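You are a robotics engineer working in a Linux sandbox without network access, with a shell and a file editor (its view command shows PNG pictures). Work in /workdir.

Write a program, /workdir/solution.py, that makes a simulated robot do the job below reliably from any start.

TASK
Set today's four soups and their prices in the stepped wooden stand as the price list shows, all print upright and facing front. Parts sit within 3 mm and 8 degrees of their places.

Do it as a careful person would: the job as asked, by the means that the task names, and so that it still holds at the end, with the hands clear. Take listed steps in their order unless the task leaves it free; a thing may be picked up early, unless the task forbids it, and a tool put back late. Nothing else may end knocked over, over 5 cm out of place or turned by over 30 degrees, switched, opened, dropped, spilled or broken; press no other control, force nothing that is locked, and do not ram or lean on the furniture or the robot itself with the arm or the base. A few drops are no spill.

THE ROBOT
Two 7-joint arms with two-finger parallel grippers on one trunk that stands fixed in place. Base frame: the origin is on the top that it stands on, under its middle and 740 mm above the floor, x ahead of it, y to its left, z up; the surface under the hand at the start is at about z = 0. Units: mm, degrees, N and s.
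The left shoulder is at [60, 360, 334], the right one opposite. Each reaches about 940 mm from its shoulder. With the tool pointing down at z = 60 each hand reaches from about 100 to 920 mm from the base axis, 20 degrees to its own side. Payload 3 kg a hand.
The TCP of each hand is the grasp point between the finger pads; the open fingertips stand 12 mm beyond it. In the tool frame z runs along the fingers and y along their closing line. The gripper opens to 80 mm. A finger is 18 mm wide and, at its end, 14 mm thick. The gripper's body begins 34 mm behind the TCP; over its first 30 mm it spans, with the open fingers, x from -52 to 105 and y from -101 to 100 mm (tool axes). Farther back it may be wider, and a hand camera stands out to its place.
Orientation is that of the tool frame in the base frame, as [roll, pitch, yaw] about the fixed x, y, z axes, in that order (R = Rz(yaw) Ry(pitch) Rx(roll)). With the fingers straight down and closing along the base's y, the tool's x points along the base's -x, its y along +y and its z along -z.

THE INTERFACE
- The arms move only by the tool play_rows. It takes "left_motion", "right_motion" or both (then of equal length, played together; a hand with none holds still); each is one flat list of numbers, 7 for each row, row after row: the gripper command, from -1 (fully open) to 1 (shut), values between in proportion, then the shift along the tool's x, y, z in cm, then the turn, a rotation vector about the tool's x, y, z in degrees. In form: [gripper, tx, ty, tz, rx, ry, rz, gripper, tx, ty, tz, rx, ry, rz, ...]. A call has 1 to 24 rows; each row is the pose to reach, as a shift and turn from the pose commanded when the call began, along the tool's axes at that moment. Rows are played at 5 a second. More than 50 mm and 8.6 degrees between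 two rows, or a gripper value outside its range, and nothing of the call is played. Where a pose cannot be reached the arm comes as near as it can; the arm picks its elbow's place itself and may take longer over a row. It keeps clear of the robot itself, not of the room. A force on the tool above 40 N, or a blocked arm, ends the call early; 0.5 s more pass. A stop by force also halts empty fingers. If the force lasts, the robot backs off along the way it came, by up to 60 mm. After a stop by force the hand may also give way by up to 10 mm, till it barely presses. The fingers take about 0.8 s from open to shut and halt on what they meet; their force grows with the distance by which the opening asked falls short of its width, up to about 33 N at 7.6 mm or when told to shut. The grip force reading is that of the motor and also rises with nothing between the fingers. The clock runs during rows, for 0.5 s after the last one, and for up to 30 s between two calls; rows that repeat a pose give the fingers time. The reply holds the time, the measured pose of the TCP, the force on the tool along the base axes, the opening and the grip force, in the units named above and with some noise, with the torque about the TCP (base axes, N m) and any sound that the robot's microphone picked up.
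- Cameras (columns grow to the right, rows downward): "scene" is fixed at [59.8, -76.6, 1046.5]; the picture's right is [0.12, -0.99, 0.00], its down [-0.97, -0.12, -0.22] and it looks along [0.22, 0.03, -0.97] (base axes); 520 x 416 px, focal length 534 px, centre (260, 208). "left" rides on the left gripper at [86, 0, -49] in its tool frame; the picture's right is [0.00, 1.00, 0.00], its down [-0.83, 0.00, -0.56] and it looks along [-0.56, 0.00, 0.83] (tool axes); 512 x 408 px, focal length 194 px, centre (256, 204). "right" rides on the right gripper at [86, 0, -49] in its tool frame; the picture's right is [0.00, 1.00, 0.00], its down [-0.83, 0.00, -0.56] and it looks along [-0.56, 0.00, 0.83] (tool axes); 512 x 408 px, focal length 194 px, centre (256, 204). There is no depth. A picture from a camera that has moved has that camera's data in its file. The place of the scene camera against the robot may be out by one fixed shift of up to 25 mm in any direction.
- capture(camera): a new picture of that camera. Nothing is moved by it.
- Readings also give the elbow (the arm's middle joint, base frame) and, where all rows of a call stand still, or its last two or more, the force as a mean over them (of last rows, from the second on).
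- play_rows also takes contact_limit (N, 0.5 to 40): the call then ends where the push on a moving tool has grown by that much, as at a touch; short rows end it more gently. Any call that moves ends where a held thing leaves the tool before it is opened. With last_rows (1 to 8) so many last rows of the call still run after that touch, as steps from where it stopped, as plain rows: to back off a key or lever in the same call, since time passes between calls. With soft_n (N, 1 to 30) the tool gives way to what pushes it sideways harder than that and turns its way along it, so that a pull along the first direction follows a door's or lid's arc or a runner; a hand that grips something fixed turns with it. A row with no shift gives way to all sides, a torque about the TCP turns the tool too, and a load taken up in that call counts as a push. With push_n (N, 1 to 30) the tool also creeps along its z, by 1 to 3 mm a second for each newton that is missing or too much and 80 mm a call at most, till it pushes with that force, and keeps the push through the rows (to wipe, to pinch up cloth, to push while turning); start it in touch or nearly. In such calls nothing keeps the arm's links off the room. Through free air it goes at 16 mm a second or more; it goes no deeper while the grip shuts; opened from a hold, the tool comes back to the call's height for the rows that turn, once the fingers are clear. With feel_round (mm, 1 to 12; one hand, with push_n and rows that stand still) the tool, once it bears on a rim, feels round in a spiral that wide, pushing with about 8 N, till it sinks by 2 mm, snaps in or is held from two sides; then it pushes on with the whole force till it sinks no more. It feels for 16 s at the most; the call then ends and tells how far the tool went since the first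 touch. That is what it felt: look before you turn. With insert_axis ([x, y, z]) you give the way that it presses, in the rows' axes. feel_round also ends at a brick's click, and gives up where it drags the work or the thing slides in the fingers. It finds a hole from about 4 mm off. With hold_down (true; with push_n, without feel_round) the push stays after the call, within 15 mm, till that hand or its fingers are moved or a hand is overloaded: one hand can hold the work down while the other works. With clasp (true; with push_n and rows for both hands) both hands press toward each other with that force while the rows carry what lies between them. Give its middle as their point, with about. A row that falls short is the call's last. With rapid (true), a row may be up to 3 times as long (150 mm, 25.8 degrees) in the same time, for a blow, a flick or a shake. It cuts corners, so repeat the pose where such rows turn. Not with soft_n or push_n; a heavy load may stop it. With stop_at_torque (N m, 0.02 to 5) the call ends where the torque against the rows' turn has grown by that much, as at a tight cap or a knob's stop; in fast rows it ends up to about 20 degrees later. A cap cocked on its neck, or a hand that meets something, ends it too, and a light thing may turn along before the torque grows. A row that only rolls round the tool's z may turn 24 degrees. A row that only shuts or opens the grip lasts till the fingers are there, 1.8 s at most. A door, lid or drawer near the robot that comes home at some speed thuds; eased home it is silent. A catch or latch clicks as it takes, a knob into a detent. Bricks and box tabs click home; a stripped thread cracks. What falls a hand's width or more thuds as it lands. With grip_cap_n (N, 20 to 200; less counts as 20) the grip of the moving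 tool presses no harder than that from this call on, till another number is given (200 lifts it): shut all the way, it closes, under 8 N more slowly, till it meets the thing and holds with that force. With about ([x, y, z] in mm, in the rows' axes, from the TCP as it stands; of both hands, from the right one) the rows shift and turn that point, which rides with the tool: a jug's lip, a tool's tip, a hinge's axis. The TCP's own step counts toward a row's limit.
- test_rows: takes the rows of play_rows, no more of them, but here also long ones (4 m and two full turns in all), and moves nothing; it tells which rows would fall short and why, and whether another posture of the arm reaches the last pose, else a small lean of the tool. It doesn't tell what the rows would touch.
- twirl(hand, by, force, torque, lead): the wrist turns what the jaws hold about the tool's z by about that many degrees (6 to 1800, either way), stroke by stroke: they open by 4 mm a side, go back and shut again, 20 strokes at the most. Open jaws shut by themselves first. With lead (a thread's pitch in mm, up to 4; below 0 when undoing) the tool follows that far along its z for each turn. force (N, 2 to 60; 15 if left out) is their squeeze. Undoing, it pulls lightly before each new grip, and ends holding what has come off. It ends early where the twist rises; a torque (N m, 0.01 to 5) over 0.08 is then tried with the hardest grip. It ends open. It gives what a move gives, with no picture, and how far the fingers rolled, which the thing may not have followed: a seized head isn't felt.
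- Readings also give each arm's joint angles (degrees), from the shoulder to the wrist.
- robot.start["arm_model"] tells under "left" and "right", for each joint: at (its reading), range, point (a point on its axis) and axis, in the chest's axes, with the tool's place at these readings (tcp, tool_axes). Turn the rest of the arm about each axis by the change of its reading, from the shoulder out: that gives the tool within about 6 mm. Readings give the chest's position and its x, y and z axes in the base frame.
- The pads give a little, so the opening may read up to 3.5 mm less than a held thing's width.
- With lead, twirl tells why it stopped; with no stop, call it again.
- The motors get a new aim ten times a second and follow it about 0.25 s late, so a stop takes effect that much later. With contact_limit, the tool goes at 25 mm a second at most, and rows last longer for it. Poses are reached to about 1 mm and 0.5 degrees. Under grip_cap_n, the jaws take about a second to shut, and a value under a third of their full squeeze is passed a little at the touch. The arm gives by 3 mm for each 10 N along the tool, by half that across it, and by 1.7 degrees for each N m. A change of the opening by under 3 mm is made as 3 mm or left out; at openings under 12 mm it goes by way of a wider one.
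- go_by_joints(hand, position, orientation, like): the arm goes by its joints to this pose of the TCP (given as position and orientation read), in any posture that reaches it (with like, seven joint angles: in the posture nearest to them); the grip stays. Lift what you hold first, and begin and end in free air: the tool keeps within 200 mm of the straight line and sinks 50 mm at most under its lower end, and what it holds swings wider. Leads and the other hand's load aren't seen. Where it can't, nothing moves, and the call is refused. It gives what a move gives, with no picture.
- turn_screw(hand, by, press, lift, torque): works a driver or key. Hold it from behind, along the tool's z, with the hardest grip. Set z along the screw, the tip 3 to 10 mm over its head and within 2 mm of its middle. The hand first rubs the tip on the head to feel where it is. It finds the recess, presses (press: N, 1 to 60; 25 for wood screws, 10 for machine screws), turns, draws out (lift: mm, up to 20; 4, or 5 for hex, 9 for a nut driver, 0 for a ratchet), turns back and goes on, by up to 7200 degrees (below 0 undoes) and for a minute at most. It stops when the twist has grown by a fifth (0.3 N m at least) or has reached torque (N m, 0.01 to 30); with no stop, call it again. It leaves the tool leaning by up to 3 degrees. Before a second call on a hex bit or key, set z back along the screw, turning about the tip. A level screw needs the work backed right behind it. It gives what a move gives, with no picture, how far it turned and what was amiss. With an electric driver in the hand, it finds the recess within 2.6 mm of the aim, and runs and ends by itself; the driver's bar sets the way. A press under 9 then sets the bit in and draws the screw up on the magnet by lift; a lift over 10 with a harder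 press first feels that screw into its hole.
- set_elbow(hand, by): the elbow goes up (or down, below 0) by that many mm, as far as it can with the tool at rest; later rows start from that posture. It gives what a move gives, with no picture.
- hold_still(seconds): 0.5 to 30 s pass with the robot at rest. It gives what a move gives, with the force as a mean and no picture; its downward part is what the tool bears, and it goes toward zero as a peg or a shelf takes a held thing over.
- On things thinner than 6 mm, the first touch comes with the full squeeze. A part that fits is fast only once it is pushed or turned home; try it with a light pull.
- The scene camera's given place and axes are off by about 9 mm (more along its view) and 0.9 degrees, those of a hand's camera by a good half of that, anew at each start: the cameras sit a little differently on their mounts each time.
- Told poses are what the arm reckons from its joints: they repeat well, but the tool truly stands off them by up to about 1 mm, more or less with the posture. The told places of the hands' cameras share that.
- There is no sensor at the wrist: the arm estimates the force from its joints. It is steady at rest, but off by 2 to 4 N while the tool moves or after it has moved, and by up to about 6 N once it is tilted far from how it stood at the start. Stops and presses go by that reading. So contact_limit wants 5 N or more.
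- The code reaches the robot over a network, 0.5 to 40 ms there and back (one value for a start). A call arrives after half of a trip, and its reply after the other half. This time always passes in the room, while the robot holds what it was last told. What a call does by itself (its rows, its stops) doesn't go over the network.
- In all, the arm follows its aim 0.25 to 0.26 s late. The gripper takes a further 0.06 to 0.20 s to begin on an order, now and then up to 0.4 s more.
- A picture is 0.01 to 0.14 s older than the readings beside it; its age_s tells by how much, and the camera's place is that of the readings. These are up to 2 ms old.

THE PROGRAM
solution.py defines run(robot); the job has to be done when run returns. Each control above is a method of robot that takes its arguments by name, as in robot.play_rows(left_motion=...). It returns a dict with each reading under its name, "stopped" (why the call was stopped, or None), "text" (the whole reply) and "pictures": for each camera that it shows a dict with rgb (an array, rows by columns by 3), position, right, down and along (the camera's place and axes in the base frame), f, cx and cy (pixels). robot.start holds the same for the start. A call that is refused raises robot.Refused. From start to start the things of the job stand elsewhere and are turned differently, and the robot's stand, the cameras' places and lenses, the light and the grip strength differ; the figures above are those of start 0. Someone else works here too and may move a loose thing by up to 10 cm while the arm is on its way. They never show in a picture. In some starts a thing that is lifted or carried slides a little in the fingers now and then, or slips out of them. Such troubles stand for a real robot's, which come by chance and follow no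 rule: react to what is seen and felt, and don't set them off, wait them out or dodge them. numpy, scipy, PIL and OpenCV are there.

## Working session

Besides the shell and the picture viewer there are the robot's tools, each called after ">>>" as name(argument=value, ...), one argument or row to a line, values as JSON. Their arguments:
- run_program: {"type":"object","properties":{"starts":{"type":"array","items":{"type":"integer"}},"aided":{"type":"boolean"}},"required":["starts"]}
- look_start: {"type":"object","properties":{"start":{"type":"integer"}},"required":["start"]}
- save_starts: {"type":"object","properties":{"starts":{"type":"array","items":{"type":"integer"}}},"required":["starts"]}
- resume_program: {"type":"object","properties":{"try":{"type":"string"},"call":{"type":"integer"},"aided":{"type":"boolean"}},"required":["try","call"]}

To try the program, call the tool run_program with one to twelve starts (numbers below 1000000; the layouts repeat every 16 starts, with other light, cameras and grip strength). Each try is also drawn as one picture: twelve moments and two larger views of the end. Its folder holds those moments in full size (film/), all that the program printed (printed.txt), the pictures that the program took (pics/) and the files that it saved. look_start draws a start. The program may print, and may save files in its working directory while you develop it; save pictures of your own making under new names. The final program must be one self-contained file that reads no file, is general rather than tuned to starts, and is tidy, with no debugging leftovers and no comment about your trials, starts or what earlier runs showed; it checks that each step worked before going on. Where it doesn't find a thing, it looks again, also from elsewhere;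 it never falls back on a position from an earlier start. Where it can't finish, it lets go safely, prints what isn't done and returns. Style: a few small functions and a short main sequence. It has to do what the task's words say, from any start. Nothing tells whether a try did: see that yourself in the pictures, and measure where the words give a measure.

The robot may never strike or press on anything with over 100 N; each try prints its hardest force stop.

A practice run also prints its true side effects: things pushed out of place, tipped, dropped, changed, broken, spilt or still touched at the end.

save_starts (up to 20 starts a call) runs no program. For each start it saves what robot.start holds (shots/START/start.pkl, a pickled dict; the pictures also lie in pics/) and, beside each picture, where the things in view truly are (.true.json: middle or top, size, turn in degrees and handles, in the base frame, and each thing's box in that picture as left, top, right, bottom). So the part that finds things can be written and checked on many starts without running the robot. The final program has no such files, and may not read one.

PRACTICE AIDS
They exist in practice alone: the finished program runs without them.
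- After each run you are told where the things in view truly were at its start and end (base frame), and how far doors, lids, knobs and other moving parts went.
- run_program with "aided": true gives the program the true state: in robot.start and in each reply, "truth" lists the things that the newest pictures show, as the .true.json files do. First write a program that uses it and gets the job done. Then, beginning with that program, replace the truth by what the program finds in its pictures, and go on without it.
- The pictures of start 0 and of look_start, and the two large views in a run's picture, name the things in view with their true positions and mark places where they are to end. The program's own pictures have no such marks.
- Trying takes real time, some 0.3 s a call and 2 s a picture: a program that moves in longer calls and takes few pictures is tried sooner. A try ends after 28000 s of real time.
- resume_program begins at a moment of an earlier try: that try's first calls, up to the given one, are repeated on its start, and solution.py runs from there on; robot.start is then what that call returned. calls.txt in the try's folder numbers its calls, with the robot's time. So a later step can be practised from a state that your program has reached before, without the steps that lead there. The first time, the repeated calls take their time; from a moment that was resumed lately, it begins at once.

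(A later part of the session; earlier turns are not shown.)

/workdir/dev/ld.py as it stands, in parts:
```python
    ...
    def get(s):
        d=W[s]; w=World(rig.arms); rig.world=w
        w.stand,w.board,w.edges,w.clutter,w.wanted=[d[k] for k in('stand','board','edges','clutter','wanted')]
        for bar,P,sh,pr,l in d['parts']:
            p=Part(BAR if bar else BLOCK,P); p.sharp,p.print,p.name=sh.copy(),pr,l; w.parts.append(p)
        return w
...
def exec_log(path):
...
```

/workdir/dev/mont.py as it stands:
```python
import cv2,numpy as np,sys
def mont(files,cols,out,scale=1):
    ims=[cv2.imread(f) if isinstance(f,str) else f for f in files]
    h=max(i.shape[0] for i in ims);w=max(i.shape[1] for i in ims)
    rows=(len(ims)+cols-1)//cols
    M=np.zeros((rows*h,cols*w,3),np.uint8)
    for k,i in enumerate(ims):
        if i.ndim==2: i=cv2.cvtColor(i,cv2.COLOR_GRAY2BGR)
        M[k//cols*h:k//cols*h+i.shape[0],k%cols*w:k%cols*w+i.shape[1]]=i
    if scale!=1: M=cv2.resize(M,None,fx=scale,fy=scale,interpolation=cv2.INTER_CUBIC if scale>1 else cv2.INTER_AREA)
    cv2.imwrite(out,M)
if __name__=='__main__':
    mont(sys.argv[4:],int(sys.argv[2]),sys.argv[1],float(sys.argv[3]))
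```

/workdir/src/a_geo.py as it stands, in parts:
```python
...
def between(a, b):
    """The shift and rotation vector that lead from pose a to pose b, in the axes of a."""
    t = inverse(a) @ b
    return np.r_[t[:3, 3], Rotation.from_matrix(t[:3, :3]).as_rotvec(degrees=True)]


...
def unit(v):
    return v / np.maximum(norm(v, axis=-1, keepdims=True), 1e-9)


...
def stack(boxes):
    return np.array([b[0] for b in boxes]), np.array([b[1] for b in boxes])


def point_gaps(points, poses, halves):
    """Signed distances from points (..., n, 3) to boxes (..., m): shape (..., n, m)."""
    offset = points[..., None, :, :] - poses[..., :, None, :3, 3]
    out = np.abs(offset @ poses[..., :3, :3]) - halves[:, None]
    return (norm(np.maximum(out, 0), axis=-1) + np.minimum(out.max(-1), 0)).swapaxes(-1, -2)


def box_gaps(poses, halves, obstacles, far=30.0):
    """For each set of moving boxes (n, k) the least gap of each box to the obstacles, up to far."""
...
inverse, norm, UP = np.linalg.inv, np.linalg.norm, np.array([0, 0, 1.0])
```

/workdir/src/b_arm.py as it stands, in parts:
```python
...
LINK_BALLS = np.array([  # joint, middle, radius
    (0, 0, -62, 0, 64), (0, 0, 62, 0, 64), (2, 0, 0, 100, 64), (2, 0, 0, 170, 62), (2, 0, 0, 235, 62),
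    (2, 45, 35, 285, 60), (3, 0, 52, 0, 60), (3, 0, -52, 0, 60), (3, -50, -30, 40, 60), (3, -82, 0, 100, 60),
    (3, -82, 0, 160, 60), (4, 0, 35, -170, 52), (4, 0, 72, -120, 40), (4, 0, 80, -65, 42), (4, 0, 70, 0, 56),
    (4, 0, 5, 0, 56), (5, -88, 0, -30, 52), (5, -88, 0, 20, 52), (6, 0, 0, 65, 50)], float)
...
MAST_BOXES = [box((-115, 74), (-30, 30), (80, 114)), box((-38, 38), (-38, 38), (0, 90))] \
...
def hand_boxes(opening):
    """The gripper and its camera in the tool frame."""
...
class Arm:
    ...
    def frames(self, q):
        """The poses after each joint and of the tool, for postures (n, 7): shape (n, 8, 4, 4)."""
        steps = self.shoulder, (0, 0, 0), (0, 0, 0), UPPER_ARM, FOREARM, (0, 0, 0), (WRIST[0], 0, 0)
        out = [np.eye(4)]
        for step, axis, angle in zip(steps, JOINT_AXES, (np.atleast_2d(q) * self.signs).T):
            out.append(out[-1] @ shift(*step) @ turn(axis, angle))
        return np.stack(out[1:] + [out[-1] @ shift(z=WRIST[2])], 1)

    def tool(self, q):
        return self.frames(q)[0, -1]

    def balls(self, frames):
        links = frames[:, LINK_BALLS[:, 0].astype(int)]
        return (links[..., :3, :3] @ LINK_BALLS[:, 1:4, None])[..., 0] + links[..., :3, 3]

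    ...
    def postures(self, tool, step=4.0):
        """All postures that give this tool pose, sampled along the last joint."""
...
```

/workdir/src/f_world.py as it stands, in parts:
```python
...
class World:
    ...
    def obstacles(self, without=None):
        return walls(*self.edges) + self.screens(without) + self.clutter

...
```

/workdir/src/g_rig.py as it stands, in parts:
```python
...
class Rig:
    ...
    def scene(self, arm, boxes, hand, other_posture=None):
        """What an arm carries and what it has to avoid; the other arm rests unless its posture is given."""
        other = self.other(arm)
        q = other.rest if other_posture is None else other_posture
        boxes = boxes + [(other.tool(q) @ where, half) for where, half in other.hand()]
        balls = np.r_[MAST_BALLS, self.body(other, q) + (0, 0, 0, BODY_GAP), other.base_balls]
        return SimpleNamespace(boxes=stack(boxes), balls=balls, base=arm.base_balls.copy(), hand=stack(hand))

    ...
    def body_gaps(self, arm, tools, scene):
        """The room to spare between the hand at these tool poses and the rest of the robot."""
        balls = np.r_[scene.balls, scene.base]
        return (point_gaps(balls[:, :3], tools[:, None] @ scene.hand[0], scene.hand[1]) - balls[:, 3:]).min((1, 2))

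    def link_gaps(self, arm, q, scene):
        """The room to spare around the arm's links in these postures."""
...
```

```bash
cd /workdir/dev; cat > t93.py <<'E'
from ld import *
d,rig,w,view=exec_log('../runs/032_start127'); c=d['calls'][1103]; arm=rig.arms[1]; a,b=c['q'][1],np.array(c['a']['like']); e=np.array(c['r']['left_joint angles'])
print(c['r']['stopped'],c['r']['left_wrist_force'],c['r']['left_elbow'])
T=arm.tool(b)
for f in np.arange(0.3,1.6,0.15): q=a+(e-a)/f; print(round(f,2),q.round(),between(T,arm.tool(q)).round())
Q=arm.postures(T,2); u=unit(e-a); dd=Q-a; off=norm(dd-np.outer(dd@u,u),axis=1); print('nearest',Q[off.argmin()].round(),off.min())
F=arm.frames(e); print(F[0,-1].round(2)); B=arm.balls(F)[0]; print(B[[5,9,12,15,18]].round())
ob=w.obstacles(); P,H=stack(ob); G=point_gaps(B,P,H)-LINK_BALLS[:,4:]; print('links',G.min(),np.unravel_index(G.argmin(),G.shape))
hp,hh=stack(hand_boxes(16)); print('hand',[(i,box_gaps(F[:,-1:]@hp,hh,stack([o]),200.).min().round()) for i,o in enumerate(ob[:22]) if box_gaps(F[:,-1:]@hp,hh,stack([o]),200.).min()<100])
Q=np.linspace(a,b,13); sc=rig.scene(arm,MAST_BOXES+w.feet,hand_boxes(16),c['q'][0]); print(arm.frames(Q)[:,-1,:3,3].round()); print(rig.link_gaps(arm,Q,sc).round(), rig.body_gaps(arm,arm.frames(Q)[:,-1],sc).round())
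print([s['load'][1].round(1) for s in d['shots'][169:171] if s['load']])
E
python t93.py; sed -n 1098,1108p ../runs/032_start127/calls.txt
```

```text
stopped (left hand): the force on the tool passed its limit at 40 N (the readings are from after the stop); the commanded pose is now the measured one [0.0, 0.6, 2.1] [226.9, 456.9, 597.0]
0.3 [  4. 147.  24.  12. -23. 241.  -0.] [  55.  -14.  305.   79. -144.   49.]
0.45 [-22.  89.  39.  48. -34. 187. -66.] [ 67.  -8.   9.  -6. 128.  62.]
0.6 [-35.  61.  47.  66. -39. 160. -99.] [  78.   12. -107.    1.  100.  116.]
0.75 [ -43.   43.   51.   77.  -42.  143. -119.] [  92.   18. -175.  -10.   87.  142.]
0.9 [ -48.   32.   54.   84.  -44.  132. -132.] [ 106.   20. -218.  -22.   85.  154.]
1.05 [ -52.   24.   56.   89.  -45.  125. -142.] [ 118.   20. -247.   31.  -82. -151.]
1.2 [ -55.   18.   58.   93.  -47.  119. -149.] [ 129.   19. -267.   36.  -80. -144.]
1.35 [ -57.   13.   59.   96.  -47.  114. -155.] [ 138.   17. -280.   40.  -81. -137.]
1.5 [ -59.    9.   60.   98.  -48.  111. -159.] [ 145.   16. -290.   42.  -82. -132.]
nearest [-44.  23.  22. 118.  12.  67.  31.] 181.5877997999047
[[  0.64   0.31  -0.7  535.13]
 [  0.71  -0.58   0.4  537.85]
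 [ -0.29  -0.75  -0.59 405.99]
 [  0.     0.     0.     1.  ]]
[[184. 484. 566.]
 [344. 474. 650.]
 [517. 520. 644.]
 [621. 446. 593.]
 [635. 481. 490.]]
links -28.247154227968394 (np.int64(16), np.int64(1))
hand [(1, np.float64(8.0))]
[[546. 509. 509.]
 [541. 522. 487.]
 [537. 531. 462.]
 [536. 537. 434.]
 [536. 539. 403.]
 [537. 537. 372.]
 [539. 534. 339.]
 [540. 529. 307.]
 [542. 522. 274.]
 [542. 516. 241.]
 [542. 510. 208.]
 [540. 505. 175.]
 [538. 502. 143.]]
[90. 75. 56. 56. 67. 65. 55. 64. 85. 94. 88. 69. 58.] [375. 384. 404. 404. 390. 355. 338. 334. 340. 334. 323. 322. 338.]
[]
1098 1975.6 s play_rows
1099 1977.2 s play_rows
1100 1979.1 s play_rows
1101 1981.1 s go_by_joints
1102 1984.3 s go_by_joints
1103 1989.5 s go_by_joints
1104 1989.6 s test_rows
1105 1994.0 s play_rows
1106 1994.0 s test_rows
1107 1996.9 s play_rows
1108 1998.0 s play_rows
```

```bash
cd /workdir/dev; cat > t93.py <<'E'
from ld import *
d,rig,w,view=exec_log('../runs/032_start127'); c=d['calls'][1103]; arm=rig.arms[1]; a,b=c['q'][1],np.array(c['a']['like']); e=np.array(c['r']['left_joint angles'])
print(c['a'], c['r']['left_position'],c['r']['left_orientation'])
Q=np.linspace(a,b,13); E=arm.tool(e)
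for q in Q: T=arm.tool(q); print(q.round(),T[:3,2].round(2),between(T,E).round())
print(between(arm.tool(a),arm.tool(b)).round(), between(arm.tool(a),E).round())
E
python t93.py; cat > t94.py <<'E'
# table of all hops
from ld import *
R=[]
for path in sys.argv[2:]:
    try: d,rig,w,view=exec_log(path)
    except Exception: continue
    t=0
    for n,c in enumerate(d['calls']):
        if c['k']=='go_by_joints':
            k=int(c['a']['hand']=='left'); a,b=c['q'][k],np.array(c['a']['like']); r=c.get('r')
            R.append(dict(path=path[-3:],n=n,k=k,a=a,b=b,o=c['q'][1-k],e=r and np.array(r[rig.arms[k].name+'_joint angles']),dt=r and r['time']-t,stopped=r and r['stopped'],ref=c.get('refused'),open=r and r[rig.arms[k].name+'_opening']))
        if 'r' in c and 'time' in c['r']: t=c['r']['time']
pickle.dump((d['start'],R),open(sys.argv[1],'wb')); print(len(R))
E
python t94.py /tmp/hops.pkl ../runs/032_start1* ../runs/031_start{96,97,98,99,110,107}
```

```text
{'hand': 'left', 'position': [537.5024991049183, 502.0517006161757, 142.99999999756295], 'orientation': [-179.99999949149694, -31.999999311867512, -120.3069940389038], 'like': [-27.466557761535306, 21.655163155342045, 4.8087530708805, 117.66605421092878, 18.225851334367466, 68.14591051238834, 26.136620674430084]} [535.3, 538.1, 406.2] [-128.1, 16.5, 47.7]
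[ -74.  -26.   69.  120.  -54.   78. -199.] [-0.13  0.96 -0.24] [ 47.  80.  53. -42. -33. -36.]
[ -70.  -22.   64.  120.  -48.   77. -180.] [-0.14  0.9  -0.41] [ 15.  66.  48. -24. -39. -20.]
[ -66.  -18.   58.  119.  -42.   76. -161.] [-0.16  0.81 -0.56] [ -4.  42.  37.  -7. -39.  -4.]
[ -63.  -14.   53.  119.  -36.   76. -142.] [-0.18  0.7  -0.7 ] [ -8.  17.  20.   8. -35.  12.]
[ -59.  -10.   48.  119.  -30.   75. -124.] [-0.19  0.56 -0.8 ] [ -0.  -2.  -2.  21. -26.  29.]
[ -55.   -6.   42.  119.  -24.   74. -105.] [-0.21  0.42 -0.88] [ 13. -12. -30.  31. -15.  46.]
[-51.  -2.  37. 119. -18.  73. -86.] [-0.23  0.27 -0.94] [ 25. -14. -61.  37.  -0.  63.]
[-47.   2.  32. 119. -12.  72. -68.] [-0.25  0.12 -0.96] [ 34. -13. -93.  38.  16.  79.]
[-43.   6.  26. 118.  -6.  71. -49.] [-0.26 -0.02 -0.96] [  41.  -13. -126.   35.   32.   96.]
[-39.  10.  21. 118.   0.  71. -30.] [-0.27 -0.16 -0.95] [  51.  -15. -158.   26.   49.  113.]
[-35.  14.  16. 118.   6.  70. -11.] [-0.28 -0.27 -0.92] [  67.  -14. -188.   13.   64.  129.]
[-31.  18.  10. 118.  12.  69.   7.] [-0.28 -0.37 -0.88] [  90.   -4. -215.   -6.   77.  145.]
[-27.  22.   5. 118.  18.  68.  26.] [-0.27 -0.46 -0.85] [ 114.   20. -239.   29.  -83. -154.]
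[197. 298.  81. -36. 109.  77.] [ 47.  80.  53. -42. -33. -36.]
8084
```

```bash
cd /workdir; ls; ls runs | tail -30; wc -l src/*.py
```

```text
dev
mk.sh
old
pics
runs
shots
solution.py
src
start0
025_start3
025_start6
025_start8
025_start9
026_start3
027_start3
028_start3
029_start4
030_start13
030_start7
031_start104
031_start107
031_start108
031_start110
031_start96
031_start97
031_start98
031_start99
032_start112
032_start113
032_start115
032_start117
032_start119
032_start120
032_start121
032_start122
032_start123
032_start124
032_start125
032_start127
   151 src/a_geo.py
   144 src/b_arm.py
   243 src/c_see.py
   131 src/d_stand.py
   151 src/e_parts.py
   113 src/f_world.py
   250 src/g_rig.py
   131 src/h_survey.py
   122 src/h_trays.py
   251 src/i_plan.py
   154 src/j_handle.py
   208 src/k_job.py
  2049 total
```

```bash
cd /workdir; cat src/a_geo.py src/b_arm.py
```

```text
"""Sets the day's soups and prices in the stepped stand as the price list shows.

Lengths are in mm, angles in degrees, poses are 4 x 4 matrices in the base frame.
The frame of a part has x along its print, -y out of its front and z out of its top.
"""
import contextlib
import copy
import functools
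import itertools
import warnings
from types import SimpleNamespace

import cv2
import numpy as np
from scipy import ndimage
from scipy.optimize import linear_sum_assignment
from scipy.spatial.transform import Rotation


class Trouble(Exception):
    """A step did not work out."""


class Misfit(Trouble):
    """A hand found things otherwise than expected."""


class NoWay(Trouble):
    """An arm cannot get somewhere; nothing was touched."""


# ------------------------------------------------------------------ geometry

def turn(axis, degrees):
    """Poses turned about the coordinate axis 0, 1 or 2."""
    a = np.radians(np.asarray(degrees, float))
    i, j = (axis + 1) % 3, (axis + 2) % 3
    t = np.tile(np.eye(4), a.shape + (1, 1))
    t[..., i, i] = t[..., j, j] = np.cos(a)
    t[..., j, i], t[..., i, j] = np.sin(a), -np.sin(a)
    return t


def shift(x=0.0, y=0.0, z=0.0):
    t = np.eye(4)
    t[:3, 3] = x, y, z
    return t


def pose(position, axes):
    t = shift(*position)
    t[:3, :3] = axes
    return t


def twist(v):
    """The poses for shifts v[..., :3] and rotation vectors v[..., 3:]."""
    t = np.tile(np.eye(4), v.shape[:-1] + (1, 1))
    t[..., :3, 3], t[..., :3, :3] = v[..., :3], Rotation.from_rotvec(v[..., 3:], degrees=True).as_matrix()
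    return t


def between(a, b):
    """The shift and rotation vector that lead from pose a to pose b, in the axes of a."""
    t = inverse(a) @ b
    return np.r_[t[:3, 3], Rotation.from_matrix(t[:3, :3]).as_rotvec(degrees=True)]


def aligned(where, direction, pivot):
    """A pose turned about a point until the nearest of its axes lies along a direction; there may be many of both."""
    axes = np.r_[where[:3, :3].T, -where[:3, :3].T]
    normal = np.cross(axes[(direction @ axes.T).argmax(-1)], direction)
    lean = unit(normal) * np.degrees(np.arcsin(norm(normal, axis=-1, keepdims=True)))
    return twist(np.concatenate([pivot, lean], -1)) @ twist(np.concatenate([-pivot, 0 * lean], -1)) @ where


def yaw_of(where):
    """The direction of the first level axis of a pose."""
    x, y, _ = where[:3, 0 if abs(where[2, 0]) < 0.5 else 2]
    return np.degrees(np.arctan2(y, x))


def grid(*values):
    """All combinations of these values, one in each row."""
    return np.array(list(itertools.product(*values)), float)


def apply(t, points):
    return np.asarray(points, float) @ t[..., :3, :3].swapaxes(-1, -2) + (t[:3, 3] if t.ndim == 2 else t[..., None, :3, 3])


def unit(v):
    return v / np.maximum(norm(v, axis=-1, keepdims=True), 1e-9)


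def box(x, y, z, frame=np.eye(4)):
    """A box, as its middle's pose and its half sizes, from its three ranges in a frame."""
    ranges = np.array([x, y, z], float)
    return frame @ shift(*ranges.mean(1)), np.ptp(ranges, axis=1) / 2


def underside(poses, halves):
    """The heights of the lowest corners of boxes."""
    return poses[..., 2, 3] - (np.abs(poses[..., 2, :3]) * halves).sum(-1)


def stack(boxes):
    return np.array([b[0] for b in boxes]), np.array([b[1] for b in boxes])


def point_gaps(points, poses, halves):
    """Signed distances from points (..., n, 3) to boxes (..., m): shape (..., n, m)."""
    offset = points[..., None, :, :] - poses[..., :, None, :3, 3]
    out = np.abs(offset @ poses[..., :3, :3]) - halves[:, None]
    return (norm(np.maximum(out, 0), axis=-1) + np.minimum(out.max(-1), 0)).swapaxes(-1, -2)


def box_gaps(poses, halves, obstacles, far=30.0):
    """For each set of moving boxes (n, k) the least gap of each box to the obstacles, up to far."""
    where, size = obstacles
    gaps = np.full(poses.shape[:2], far)
    rough = point_gaps(poses[..., :3, 3], where, size) - norm(halves, axis=1)[:, None]
    n, k, m = np.nonzero(rough < far)
    a, b = poses[n, k, :3, :3].swapaxes(1, 2), where[m, :3, :3].swapaxes(1, 2)
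    crossed = np.cross(a[:, :, None], b[:, None]).reshape(-1, 9, 3)
    crossed = np.where(norm(crossed, axis=2, keepdims=True) > 1e-3, unit(crossed), a[:, :1])
    axes = np.concatenate([a, b, crossed], 1)
    apart = np.abs(axes @ (poses[n, k, :3, 3] - where[m, :3, 3])[..., None])
    apart -= np.abs(axes @ a.swapaxes(1, 2)) @ halves[k, :, None] + np.abs(axes @ b.swapaxes(1, 2)) @ size[m, :, None]
    np.minimum.at(gaps, (n, k), apart.max(1)[:, 0])
    return gaps


def climb(poses, merit, reach, counts, random):
    """Improve poses by ever smaller random steps, going on with as many of the best as counts tell; best first."""
    merits = merit(poses)
    for count, scale in zip(map(int, counts), np.geomspace(1, 0.1, len(counts))):
        steps = random.normal(0, scale * np.array(reach), (900 // count, count, 6))
        steps[0] = 0
        tries = poses[np.argsort(-merits)[:count]] @ twist(steps.reshape(-1, 6)).reshape(-1, count, 4, 4)
        merits = merit(tries.reshape(-1, 4, 4)).reshape(-1, count)
        poses, merits = tries[merits.argmax(0), np.arange(count)], merits.max(0)
    return poses[np.argsort(-merits)]


def first(items, count=None):
    return next(iter(items), None) if count is None else list(itertools.islice(items, count))


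inverse, norm, UP = np.linalg.inv, np.linalg.norm, np.array([0, 0, 1.0])


# ------------------------------------------------------------------ the robot's body

JOINT_AXES = 2, 1, 2, 1, 2, 1, 2
UPPER_ARM, FOREARM, WRIST = np.array([82.5, 0, 316]), np.array([-82.5, 0, 384]), np.array([-88.0, 0, 207])
LINK_BALLS = np.array([  # joint, middle, radius
    (0, 0, -62, 0, 64), (0, 0, 62, 0, 64), (2, 0, 0, 100, 64), (2, 0, 0, 170, 62), (2, 0, 0, 235, 62),
    (2, 45, 35, 285, 60), (3, 0, 52, 0, 60), (3, 0, -52, 0, 60), (3, -50, -30, 40, 60), (3, -82, 0, 100, 60),
    (3, -82, 0, 160, 60), (4, 0, 35, -170, 52), (4, 0, 72, -120, 40), (4, 0, 80, -65, 42), (4, 0, 70, 0, 56),
    (4, 0, 5, 0, 56), (5, -88, 0, -30, 52), (5, -88, 0, 20, 52), (6, 0, 0, 65, 50)], float)
UPPER_BALLS, FORE_BALLS, WRIST_BALLS = slice(0, 5), slice(9, 14), slice(14, None)
FOOT_BALLS = np.array([(0, 0, -325, 77), (0, 0, -270, 73), (0, 0, -205, 66), (0, 0, -140, 62), (0, 0, -75, 68)], float)
BASE_RADIUS = 96.0  # nothing can pass nearer than this to the axis of an arm's base
MAST_BALLS = np.array([(-0.205 * (z - 100), 0, z, 24) for z in range(120, 850, 30)]
                      + [(-130, 0, z, 110) for z in (940, 1040)], float)
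MAST_BOXES = [box((-115, 74), (-30, 30), (80, 114)), box((-38, 38), (-38, 38), (0, 90))] \
    + [box((-51, 51), (-28, 28), (0, 52), turn(2, a)) for a in (0, 60, 120)]
UNTWISTED = np.array([(-180, -66, -90, -180, -85, -180, -360), (180, 180, 90, 180, 85, 180, 360)])  # limits that suit go_by_joints
TIP = 12.0
FINGERS, HAND_BOXES = 4, 10  # how many boxes stand for the fingers, and for the whole hand


@functools.cache
def hand_boxes(opening):
    """The gripper and its camera in the tool frame."""
    inner = opening / 2
    tips = [box((-9, 9), (s * inner, s * (inner + 14)), (-12, TIP)) for s in (-1, 1)]
    roots = [box((-11, 11), (s * (inner + 4), s * (inner + 27)), (-36, -12)) for s in (-1, 1)]
    return tips + roots + [box((-22, 22), (-102, 102), (-60, -34)), box((-31, 31), (-102, 102), (-125, -55)),
                           box((-54, -25), (-24, 24), (-90, -45)), box((25, 70), (-10, 10), (-104, -68)),
                           box((64, 110), (-17, 17), (-90, -44)), box((-60, 60), (-90, 90), (-165, -115))]


def told_tool(reading, name):
    axes = Rotation.from_euler("xyz", reading[name + "_orientation"], degrees=True).as_matrix()
    return pose(reading[name + "_position"], axes)


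def told_camera(shot):
    axes = np.array([shot["right"], shot["down"], shot["along"]], float).T
    return pose(shot["position"], Rotation.from_matrix(axes).as_matrix())


class Arm:
    """Kinematics of one arm, and the state of its hand."""

    def __init__(self, name, start):
        model = start["arm_model"][name]
        mirror = np.sign(model["axis"][0][2])
        self.name = name
        self.shoulder = np.add(model["point"][0], start["chest position"])
        self.signs = np.array([mirror, 1] * 3 + [mirror])
        self.low, self.high = np.clip(np.transpose(model["range"]), *UNTWISTED)
        self.rest = np.array([0, -38, 0, 62, 0, 100, 0.0])
        self.foot_balls = FOOT_BALLS + np.r_[self.shoulder, 0]
        self.base_balls = grid(*self.shoulder[:2, None], range(0, 250, 30), [BASE_RADIUS])
        foot = shift(*self.shoulder[:2])
        self.foot_boxes = [box((-160, 20), (-104, 104), (0, 20), foot), box((-150, 5), (-82, 82), (0, 115), foot)]
        shot = start["pictures"][name]
        self.mount = inverse(told_tool(start, name)) @ told_camera(shot)
        self.focal, self.mount_error, self.red_gain = shot["f"], np.eye(4), None
        self.opening, self.command, self.load = 80.0, -1.0, None
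        self.dead_ends, self.failures = [], []  # postures that it found no way to, and tool poses at which it failed
        self.lookouts, self.lookout_tools = self.downward_postures()

    def hand(self):
        """The boxes around the hand and what it holds, in the tool frame."""
        return hand_boxes(self.opening) + ([(self.load.in_hand, self.load.part.half)] if self.load else [])

    def frames(self, q):
        """The poses after each joint and of the tool, for postures (n, 7): shape (n, 8, 4, 4)."""
        steps = self.shoulder, (0, 0, 0), (0, 0, 0), UPPER_ARM, FOREARM, (0, 0, 0), (WRIST[0], 0, 0)
        out = [np.eye(4)]
        for step, axis, angle in zip(steps, JOINT_AXES, (np.atleast_2d(q) * self.signs).T):
            out.append(out[-1] @ shift(*step) @ turn(axis, angle))
        return np.stack(out[1:] + [out[-1] @ shift(z=WRIST[2])], 1)

    def tool(self, q):
        return self.frames(q)[0, -1]

    def balls(self, frames):
        links = frames[:, LINK_BALLS[:, 0].astype(int)]
        return (links[..., :3, :3] @ LINK_BALLS[:, 1:4, None])[..., 0] + links[..., :3, 3]

    def slack(self, q):
        return np.minimum(q - self.low, self.high - q)

    def postures(self, tool, step=4.0):
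        """All postures that give this tool pose, sampled along the last joint."""
        q7 = np.repeat(np.arange(self.low[6], self.high[6], step) * self.signs[6], 2)
        r6 = (tool @ turn(2, -q7))[:, :3, :3]
        wrist = tool[:3, 3] - r6 @ WRIST - self.shoulder
        a, b = norm(UPPER_ARM), norm(FOREARM)
        bend = np.arctan2(*UPPER_ARM[::2]) - np.arctan2(*FOREARM[::2])
        with np.errstate(invalid="ignore"):
            q4 = np.degrees(bend + np.arccos(((wrist ** 2).sum(1) - a * a - b * b) / (2 * a * b)))
            in4, in6 = turn(1, -q4)[:, :3, :3] @ UPPER_ARM + FOREARM, (wrist[:, None] @ r6)[:, 0]
            q5 = np.degrees(np.arcsin(-in6[:, 1] / in4[:, 0]))
            q5[1::2] = 180 - q5[1::2]
            q6 = np.degrees(np.arctan2(in4[:, 0] * np.cos(np.radians(q5)), in4[:, 2]) - np.arctan2(in6[:, 0], in6[:, 2]))
            r3 = r6 @ (turn(1, -q6) @ turn(2, -q5) @ turn(1, -q4))[:, :3, :3]
            q1, q2, q3 = np.degrees([np.arctan2(r3[:, 1, 2], r3[:, 0, 2]), np.arccos(r3[:, 2, 2]),
                                     np.arctan2(r3[:, 2, 1], -r3[:, 2, 0])])
            q = np.r_[np.c_[q1, q2, q3, q4, q5, q6, q7], np.c_[q1 + 180, -q2, q3 + 180, q4, q5, q6, q7]] * self.signs
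            q = (q - self.low) % 360 + self.low
            return q[self.slack(q).min(1) > 0]

    def follow(self, q, *tools):
        """The postures through which straight moves of the tool lead, or None where they can't."""
        path, goals = [np.array(q, float)], []
        for begin, end in zip((self.tool(q),) + tools, tools):
            way = between(begin, end)
            goals += [begin @ twist(way * part) for part in np.linspace(0, 1, 2 + int(max(norm(way[:3]) / 30, norm(way[3:]) / 8)))[1:]]
        for goal in goals:
            for _ in range(3):
                frames = self.frames(q)[0]
                axes = frames[np.arange(7), :3, JOINT_AXES] * self.signs[:, None]
                jacobian = np.c_[np.radians(np.cross(axes, frames[7, :3, 3] - frames[:7, :3, 3])), axes].T
                error = (between(frames[7], goal).reshape(2, 3) @ frames[7, :3, :3].T).ravel()
                q = q + jacobian.T @ np.linalg.solve(jacobian @ jacobian.T + 1e-3 * np.eye(6), error)
            if self.slack(q).min() < 1 or np.abs(error).max() > 0.5 or np.abs(q - path[-1]).max() > 30:
                return None
            path.append(q)

    def strain(self, q):
        """How awkward postures are."""
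        near_end = (np.maximum(18 - self.slack(q), 0) ** 2).sum(-1) / 4
        return near_end + np.abs(q) @ [0.15, 0.15, 0.25, 0, 0.35, 0, 0] + 2 * np.maximum(60 - q[..., 3], 0)

    def downward_postures(self):
        """Many postures with the hand over the table, to choose viewpoints from, and their tool poses."""
        random = np.random.default_rng(0)
        q = random.uniform([-75, -55, -35, 35, -45, -45, -195], [140, 75, 35, 168, 45, 45, 105], (260000, 7))
        q[:, 5] += 180 - q[:, 1] - q[:, 3]
        q = q[self.slack(q).min(1) > 5]
        tools = np.concatenate([self.frames(some)[:, -1] for some in np.array_split(q, 20)])
        x, y, z = tools[:, :3, 3].T
        keep = (x > -80) & (x < 640) & (np.abs(y) < 680) & (z > 85) & (z < 520) & (random.uniform(size=len(q)) < (200 / z) ** 2)
        return q[keep], tools[keep]

    def may_reach(self, q):
        """Which of these postures are unlike all that it found no way to."""
        return (norm((q[:, None] - np.reshape(self.dead_ends, (-1, 7)))[..., :6], axis=2) > 35).all(1)
```

```bash
cd /workdir; cat src/g_rig.py
```

```text
# ------------------------------------------------------------------ moving

DOWN = np.diag([-1.0, 1, -1, 1])
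FINGER_ROW = 38  # the fingertips reach up to this row below a picture's middle
TRAVEL_GAP = 12.0
TOUCH = 8.0  # N
BODY_GAP = 14.0  # the robot keeps at least this far from itself
TUCKED, ORDINARY = np.array([0, -30, 0, 120, 0, 75, 0]), np.array([150, 80, 70, 170, 70, 140, 200])


class Rig:
    """The robot with its latest readings, moved so that it keeps clear of what is known to be there."""

    def __init__(self, robot):
        self.robot, self.reading = robot, robot.start
        self.arms = [Arm(name, robot.start) for name in ("right", "left")]
        self.world, self.random = World(self.arms), np.random.default_rng(0)

    def call(self, control, **arguments):
        try:
            self.reading = getattr(self.robot, control)(**arguments)
        except self.robot.Refused as refusal:
            raise NoWay(f"{control} was refused: {refusal}")
        stopped = self.reading["stopped"]
        for arm in self.arms:
            arm.opening = round(self.reading[arm.name + "_opening"])
            if arm.load and (arm.opening < 10 or "left the tool" in (stopped or "")):
                arm.load = None
                raise Trouble("a part slipped out of the fingers")
        return stopped

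    def imagine(self, **changes):
        """The robot in a world that differs from the real one, to plan with."""
        rig = copy.copy(self)
        rig.world = copy.copy(self.world)
        vars(rig.world).update(changes)
        return rig

    def other(self, arm):
        return self.arms[arm is self.arms[0]]

    def joints(self, arm):
        return np.array(self.reading[arm.name + "_joint angles"])

    def tool(self, arm):
        return told_tool(self.reading, arm.name)

    def body(self, arm, q):
        """The balls around an arm in a posture."""
        return np.r_[arm.foot_balls, np.c_[arm.balls(arm.frames(q))[0], LINK_BALLS[:, 4]]]

    def scene(self, arm, boxes, hand, other_posture=None):
        """What an arm carries and what it has to avoid; the other arm rests unless its posture is given."""
        other = self.other(arm)
        q = other.rest if other_posture is None else other_posture
        boxes = boxes + [(other.tool(q) @ where, half) for where, half in other.hand()]
        balls = np.r_[MAST_BALLS, self.body(other, q) + (0, 0, 0, BODY_GAP), other.base_balls]
        return SimpleNamespace(boxes=stack(boxes), balls=balls, base=arm.base_balls.copy(), hand=stack(hand))

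    def airspace(self, arm, hand, other_posture=None):
        """The scene for quick moves, which keep farther from everything."""
        scene = self.scene(arm, self.world.hazards(), hand, other_posture)
        scene.balls[:, 3] += 15
        scene.base[:, 3] += 8
        return scene

    def hand_gaps(self, arm, tools, scene):
        """The room to spare around the hand at these tool poses."""
        return np.minimum(box_gaps(tools[:, None] @ scene.hand[0], scene.hand[1], scene.boxes).min(1), self.body_gaps(arm, tools, scene))

    def body_gaps(self, arm, tools, scene):
        """The room to spare between the hand at these tool poses and the rest of the robot."""
        balls = np.r_[scene.balls, scene.base]
        return (point_gaps(balls[:, :3], tools[:, None] @ scene.hand[0], scene.hand[1]) - balls[:, 3:]).min((1, 2))

    def link_gaps(self, arm, q, scene):
        """The room to spare around the arm's links in these postures."""
        frames = arm.frames(q)
        middles, radii = arm.balls(frames), LINK_BALLS[:, 4]

        def to_balls(mine, others, sizes):
            return (norm(middles[:, mine, None] - others, axis=-1) - radii[mine, None] - sizes).min((1, 2))

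        def to_hand(mine):
            gaps = point_gaps(middles[:, mine], frames[:, -1:] @ scene.hand[0], scene.hand[1])
            return (gaps - radii[mine, None]).min((1, 2))

        return np.min([(point_gaps(middles, *scene.boxes) - radii[:, None]).min((1, 2)),
                       to_balls(slice(None), scene.balls[:, :3], scene.balls[:, 3]) - 4,
                       to_balls(slice(11, None), scene.base[:, :3], scene.base[:, 3]) + 12,
                       to_balls(WRIST_BALLS, middles[:, None, UPPER_BALLS], radii[UPPER_BALLS]),
                       to_hand(UPPER_BALLS), to_hand(FORE_BALLS) + 10], 0)

    def gaps(self, arm, q, scene):
        return np.minimum(self.hand_gaps(arm, arm.frames(q)[:, -1], scene), self.link_gaps(arm, q, scene))

    def postures(self, arm, tool, scene, gap=TRAVEL_GAP):
        """The free postures for a tool pose, easiest first, with their costs."""
        q = arm.postures(tool)
        q = q[(arm.slack(q).min(1) > 3) & arm.may_reach(q)]
        if not len(q):
            return q, np.zeros(0)
        gaps = self.link_gaps(arm, q, scene)
        costs = arm.strain(q) + np.maximum(40 - gaps, 0)
        order = [i for i in np.argsort(costs) if gaps[i] > gap]
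        return q[order], costs[order]

    def route(self, arm, goal, scene, plain):
        """Postures to pass on a free way to the goal posture: a plain way if possible, else one found by chance, or None."""
        begin = self.joints(arm)
        need = min(TRAVEL_GAP if plain else 25, self.gaps(arm, [begin, goal], scene).min() - 0.5)

        def reach(a, b):
            """The last posture to which the straight way from a to b is free."""
            q = np.linspace(a, b, 3 + int(np.abs(b - a).max() / 3))
            for begun in range(0, len(q), 12):
                for blocked in np.flatnonzero(self.gaps(arm, q[begun:begun + 12], scene) <= need):
                    return q[max(begun + blocked - 4, 0)]
            return b

        def grow(tree, q):
            way = min(tree, key=lambda way: norm(way[-1] - q))
            tree.append(way + [reach(way[-1], q)])
            return tree[-1]

        if plain and reach(begin, goal) is goal:
            return [goal]
        trees = [[begin]], [[goal]]
        lifts = [arm.follow(q, shift(z=z) @ arm.tool(q)) for z in (70, 150) for q in (begin, goal) if plain]
        for count in range(800):
            guess = self.random.normal(begin + (goal - begin) * np.clip(self.random.uniform(-0.2, 1.2), 0, 1), 10 + count / 15)
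            guess = np.clip(guess + self.random.uniform() * (TUCKED - guess) * (TUCKED != 0), -ORDINARY, ORDINARY)
            if count < len(lifts) and lifts[count] is not None:
                guess = lifts[count][-1]
            way = grow(trees[count % 2], np.clip(guess, arm.low + 4, arm.high - 4))
            back = grow(trees[1 - count % 2], way[-1])
            if back[-1] is way[-1] and norm(way[-1] - way[0]) > 10:
                way, i = (way + back[-2::-1])[::1 - 2 * (count % 2)], 0
                while i < len(way) - 2:
                    skips = [j for j in range(i + 2, len(way) - (i == 0)) if reach(way[i], way[j]) is way[j]]
                    way[i + 1:max(skips, default=i + 1)], i = [], i + 1
                return way[1:]

    def hop(self, arm, a, b):
        """Go by the joints from posture a to b, in legs that keep the tool near a straight line."""
        places = arm.frames(np.linspace(a, b, 9))[:, -1, :3, 3]
        bow = norm(places - np.linspace(places[0], places[-1], 9), axis=1).max()
        if bow > 140 or places[:, 2].min() < places[::8, 2].min() - 35:
            self.hop(arm, a, (a + b) / 2)
            return self.hop(arm, (a + b) / 2, b)
        tool = arm.tool(b)
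        with warnings.catch_warnings(action="ignore"):
            angles = Rotation.from_matrix(tool[:3, :3]).as_euler("xyz", degrees=True)
        if stopped := self.call("go_by_joints", hand=arm.name, position=tool[:3, 3].tolist(), orientation=angles.tolist(), like=b.tolist()):
            raise Trouble(stopped)
        if norm(np.diff(arm.balls(arm.frames([b, self.joints(arm)])), axis=0), axis=2).max() > 45:
            raise NoWay(f"the {arm.name} arm took another posture")

    def travel(self, arm, goal):
        """Bring the arm through free air into a posture, after the other one has made room."""
        other = self.other(arm)
        if np.abs(between(self.tool(arm), arm.tool(goal))).max() < 3:
            return
        if goal is not arm.rest:
            self.rest(other)
        for attempt in range(4):
            way = self.route(arm, goal, self.airspace(arm, arm.hand(), self.joints(other)), plain=not attempt)
            if not way:
                break
            with contextlib.suppress(NoWay):
                for q in way:
                    self.hop(arm, self.joints(arm), q)
                return
        arm.dead_ends.append(goal)
        raise NoWay(f"no free way for the {arm.name} arm")

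    def rest(self, arm):
        if norm(self.tool(arm)[:3, 3] - arm.tool(arm.rest)[:3, 3]) > 30:
            self.travel(arm, arm.rest)

    def raise_hands(self):
        rows = [float(value) for k in range(1, 5) for value in (-1, 2 * k, 0, -4 * k, 0, 0, 0)]
        self.call("play_rows", left_motion=rows, right_motion=rows)

    def rows(self, arm, goal, stride):
        way = between(self.tool(arm), goal)
        count = int(min(24, np.ceil(max(norm(way[:3]) / stride, norm(way[3:]) / 6, 1))))
        return [value for part in np.linspace(0, 1, count + 1)[1:]
                for value in (arm.command, *(way[:3] * part / 10).tolist(), *(way[3:] * part).tolist())]

    def slide(self, arm, goal, stride=30.0, **limits):
        """Move the tool straight to a pose; tells why it was stopped, if it was."""
        return self.call("play_rows", **{arm.name + "_motion": self.rows(arm, goal, stride)}, **limits)

    def push_down(self, arm, shifts, **terms):
        """Press the tool down lightly while it goes through these shifts (base axes)."""
        axes = self.tool(arm)[:3, :3]
        rows = [value for step in shifts for value in (arm.command, *(step @ axes / 10).tolist(), 0, 0, 0)]
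        self.call("play_rows", **{arm.name + "_motion": rows}, push_n=TOUCH, insert_axis=(-UP @ axes).tolist(), **terms)

    def can_slide(self, arm, goal):
        reply = self.robot.test_rows(**{arm.name + "_motion": self.rows(arm, goal, 30.0)})
        return "fall short" not in reply["text"]

    def grip(self, arm, opening):
        arm.command = float(1 - opening / 40)
        self.call("play_rows", **{arm.name + "_motion": [arm.command, 0, 0, 0, 0, 0, 0] * 2})

    def picture(self, arm):
        self.call("hold_still", seconds=0.5)
        shot = self.robot.capture(camera=arm.name)["pictures"][arm.name]
        view = View(shot, arm, self.tool(arm), np.concatenate([MAST_BALLS] + [self.body(a, self.joints(a)) for a in self.arms]))
        if self.world.settled:
            self.world.check_stand(view)
        return view

    def viewpoints(self, arm, corners, worth, heading=None, whole=True):
        """Free postures from which a hand's camera sees these rectangles, whole or their middles, each with its worth."""
        stride = 1 + len(corners) // 20
        q, cameras = arm.lookouts[::stride], arm.lookout_tools[::stride] @ arm.mount @ arm.mount_error
        sharp = np.concatenate([sharpness(some, arm.focal, corners, FINGER_ROW) for some in np.array_split(cameras, 8)])
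        liking = self.random.uniform(0.97, 1, len(q)) * arm.may_reach(q)
        liking /= 1 + arm.strain(q) / 1000 + np.abs(q - self.joints(arm)).sum(1) / 2000
        for view in self.world.views:
            liking[norm(cameras[:, :3, 3] - view.camera[:3, 3], axis=1) < 40] *= 0.5
        if heading is not None:
            liking *= cameras[:, :3, 0] @ turn(2, heading)[:3, 0] > 0.75
        bounds, screens = worth(sharp) * liking, self.world.screens()
        scene, found, points = self.airspace(arm, arm.hand()), [(0, None)], probes(corners)[:, 0 if whole else -1:].reshape(-1, 3)
        balls = np.r_[MAST_BALLS, self.body(self.other(arm), self.other(arm).rest)] + (0, 0, 0, 15)
        for batch in np.array_split(np.argsort(-bounds), len(q) // 50):
            if bounds[batch[0]] * 0.9 <= max(value for value, _ in found):
                break
            for i in batch[self.gaps(arm, q[batch], scene) > TRAVEL_GAP + 2]:
                blocked = hidden(cameras[i, :3, 3], points, screens, np.r_[balls, self.body(arm, q[i])])
                found.append((worth(sharp[i] * ~blocked.reshape(len(corners), -1).any(1)) * liking[i], q[i]))
        return found[1:]

    def look(self, corners, worth, least=0.0, arms=None, **terms):
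        """Take and keep the picture of these rectangles that is worth most, if one is worth more than least."""
        for _ in range(8):
            options = [(value, arm, q) for arm in arms or self.arms for value, q in self.viewpoints(arm, corners, worth, **terms)]
            value, arm, q = max(options, key=lambda option: option[0], default=(least, None, None))
            if value <= least:
                return None
            with contextlib.suppress(NoWay):
                self.travel(arm, q)
                self.world.views.append(self.picture(arm))
                return self.world.views[-1]
```

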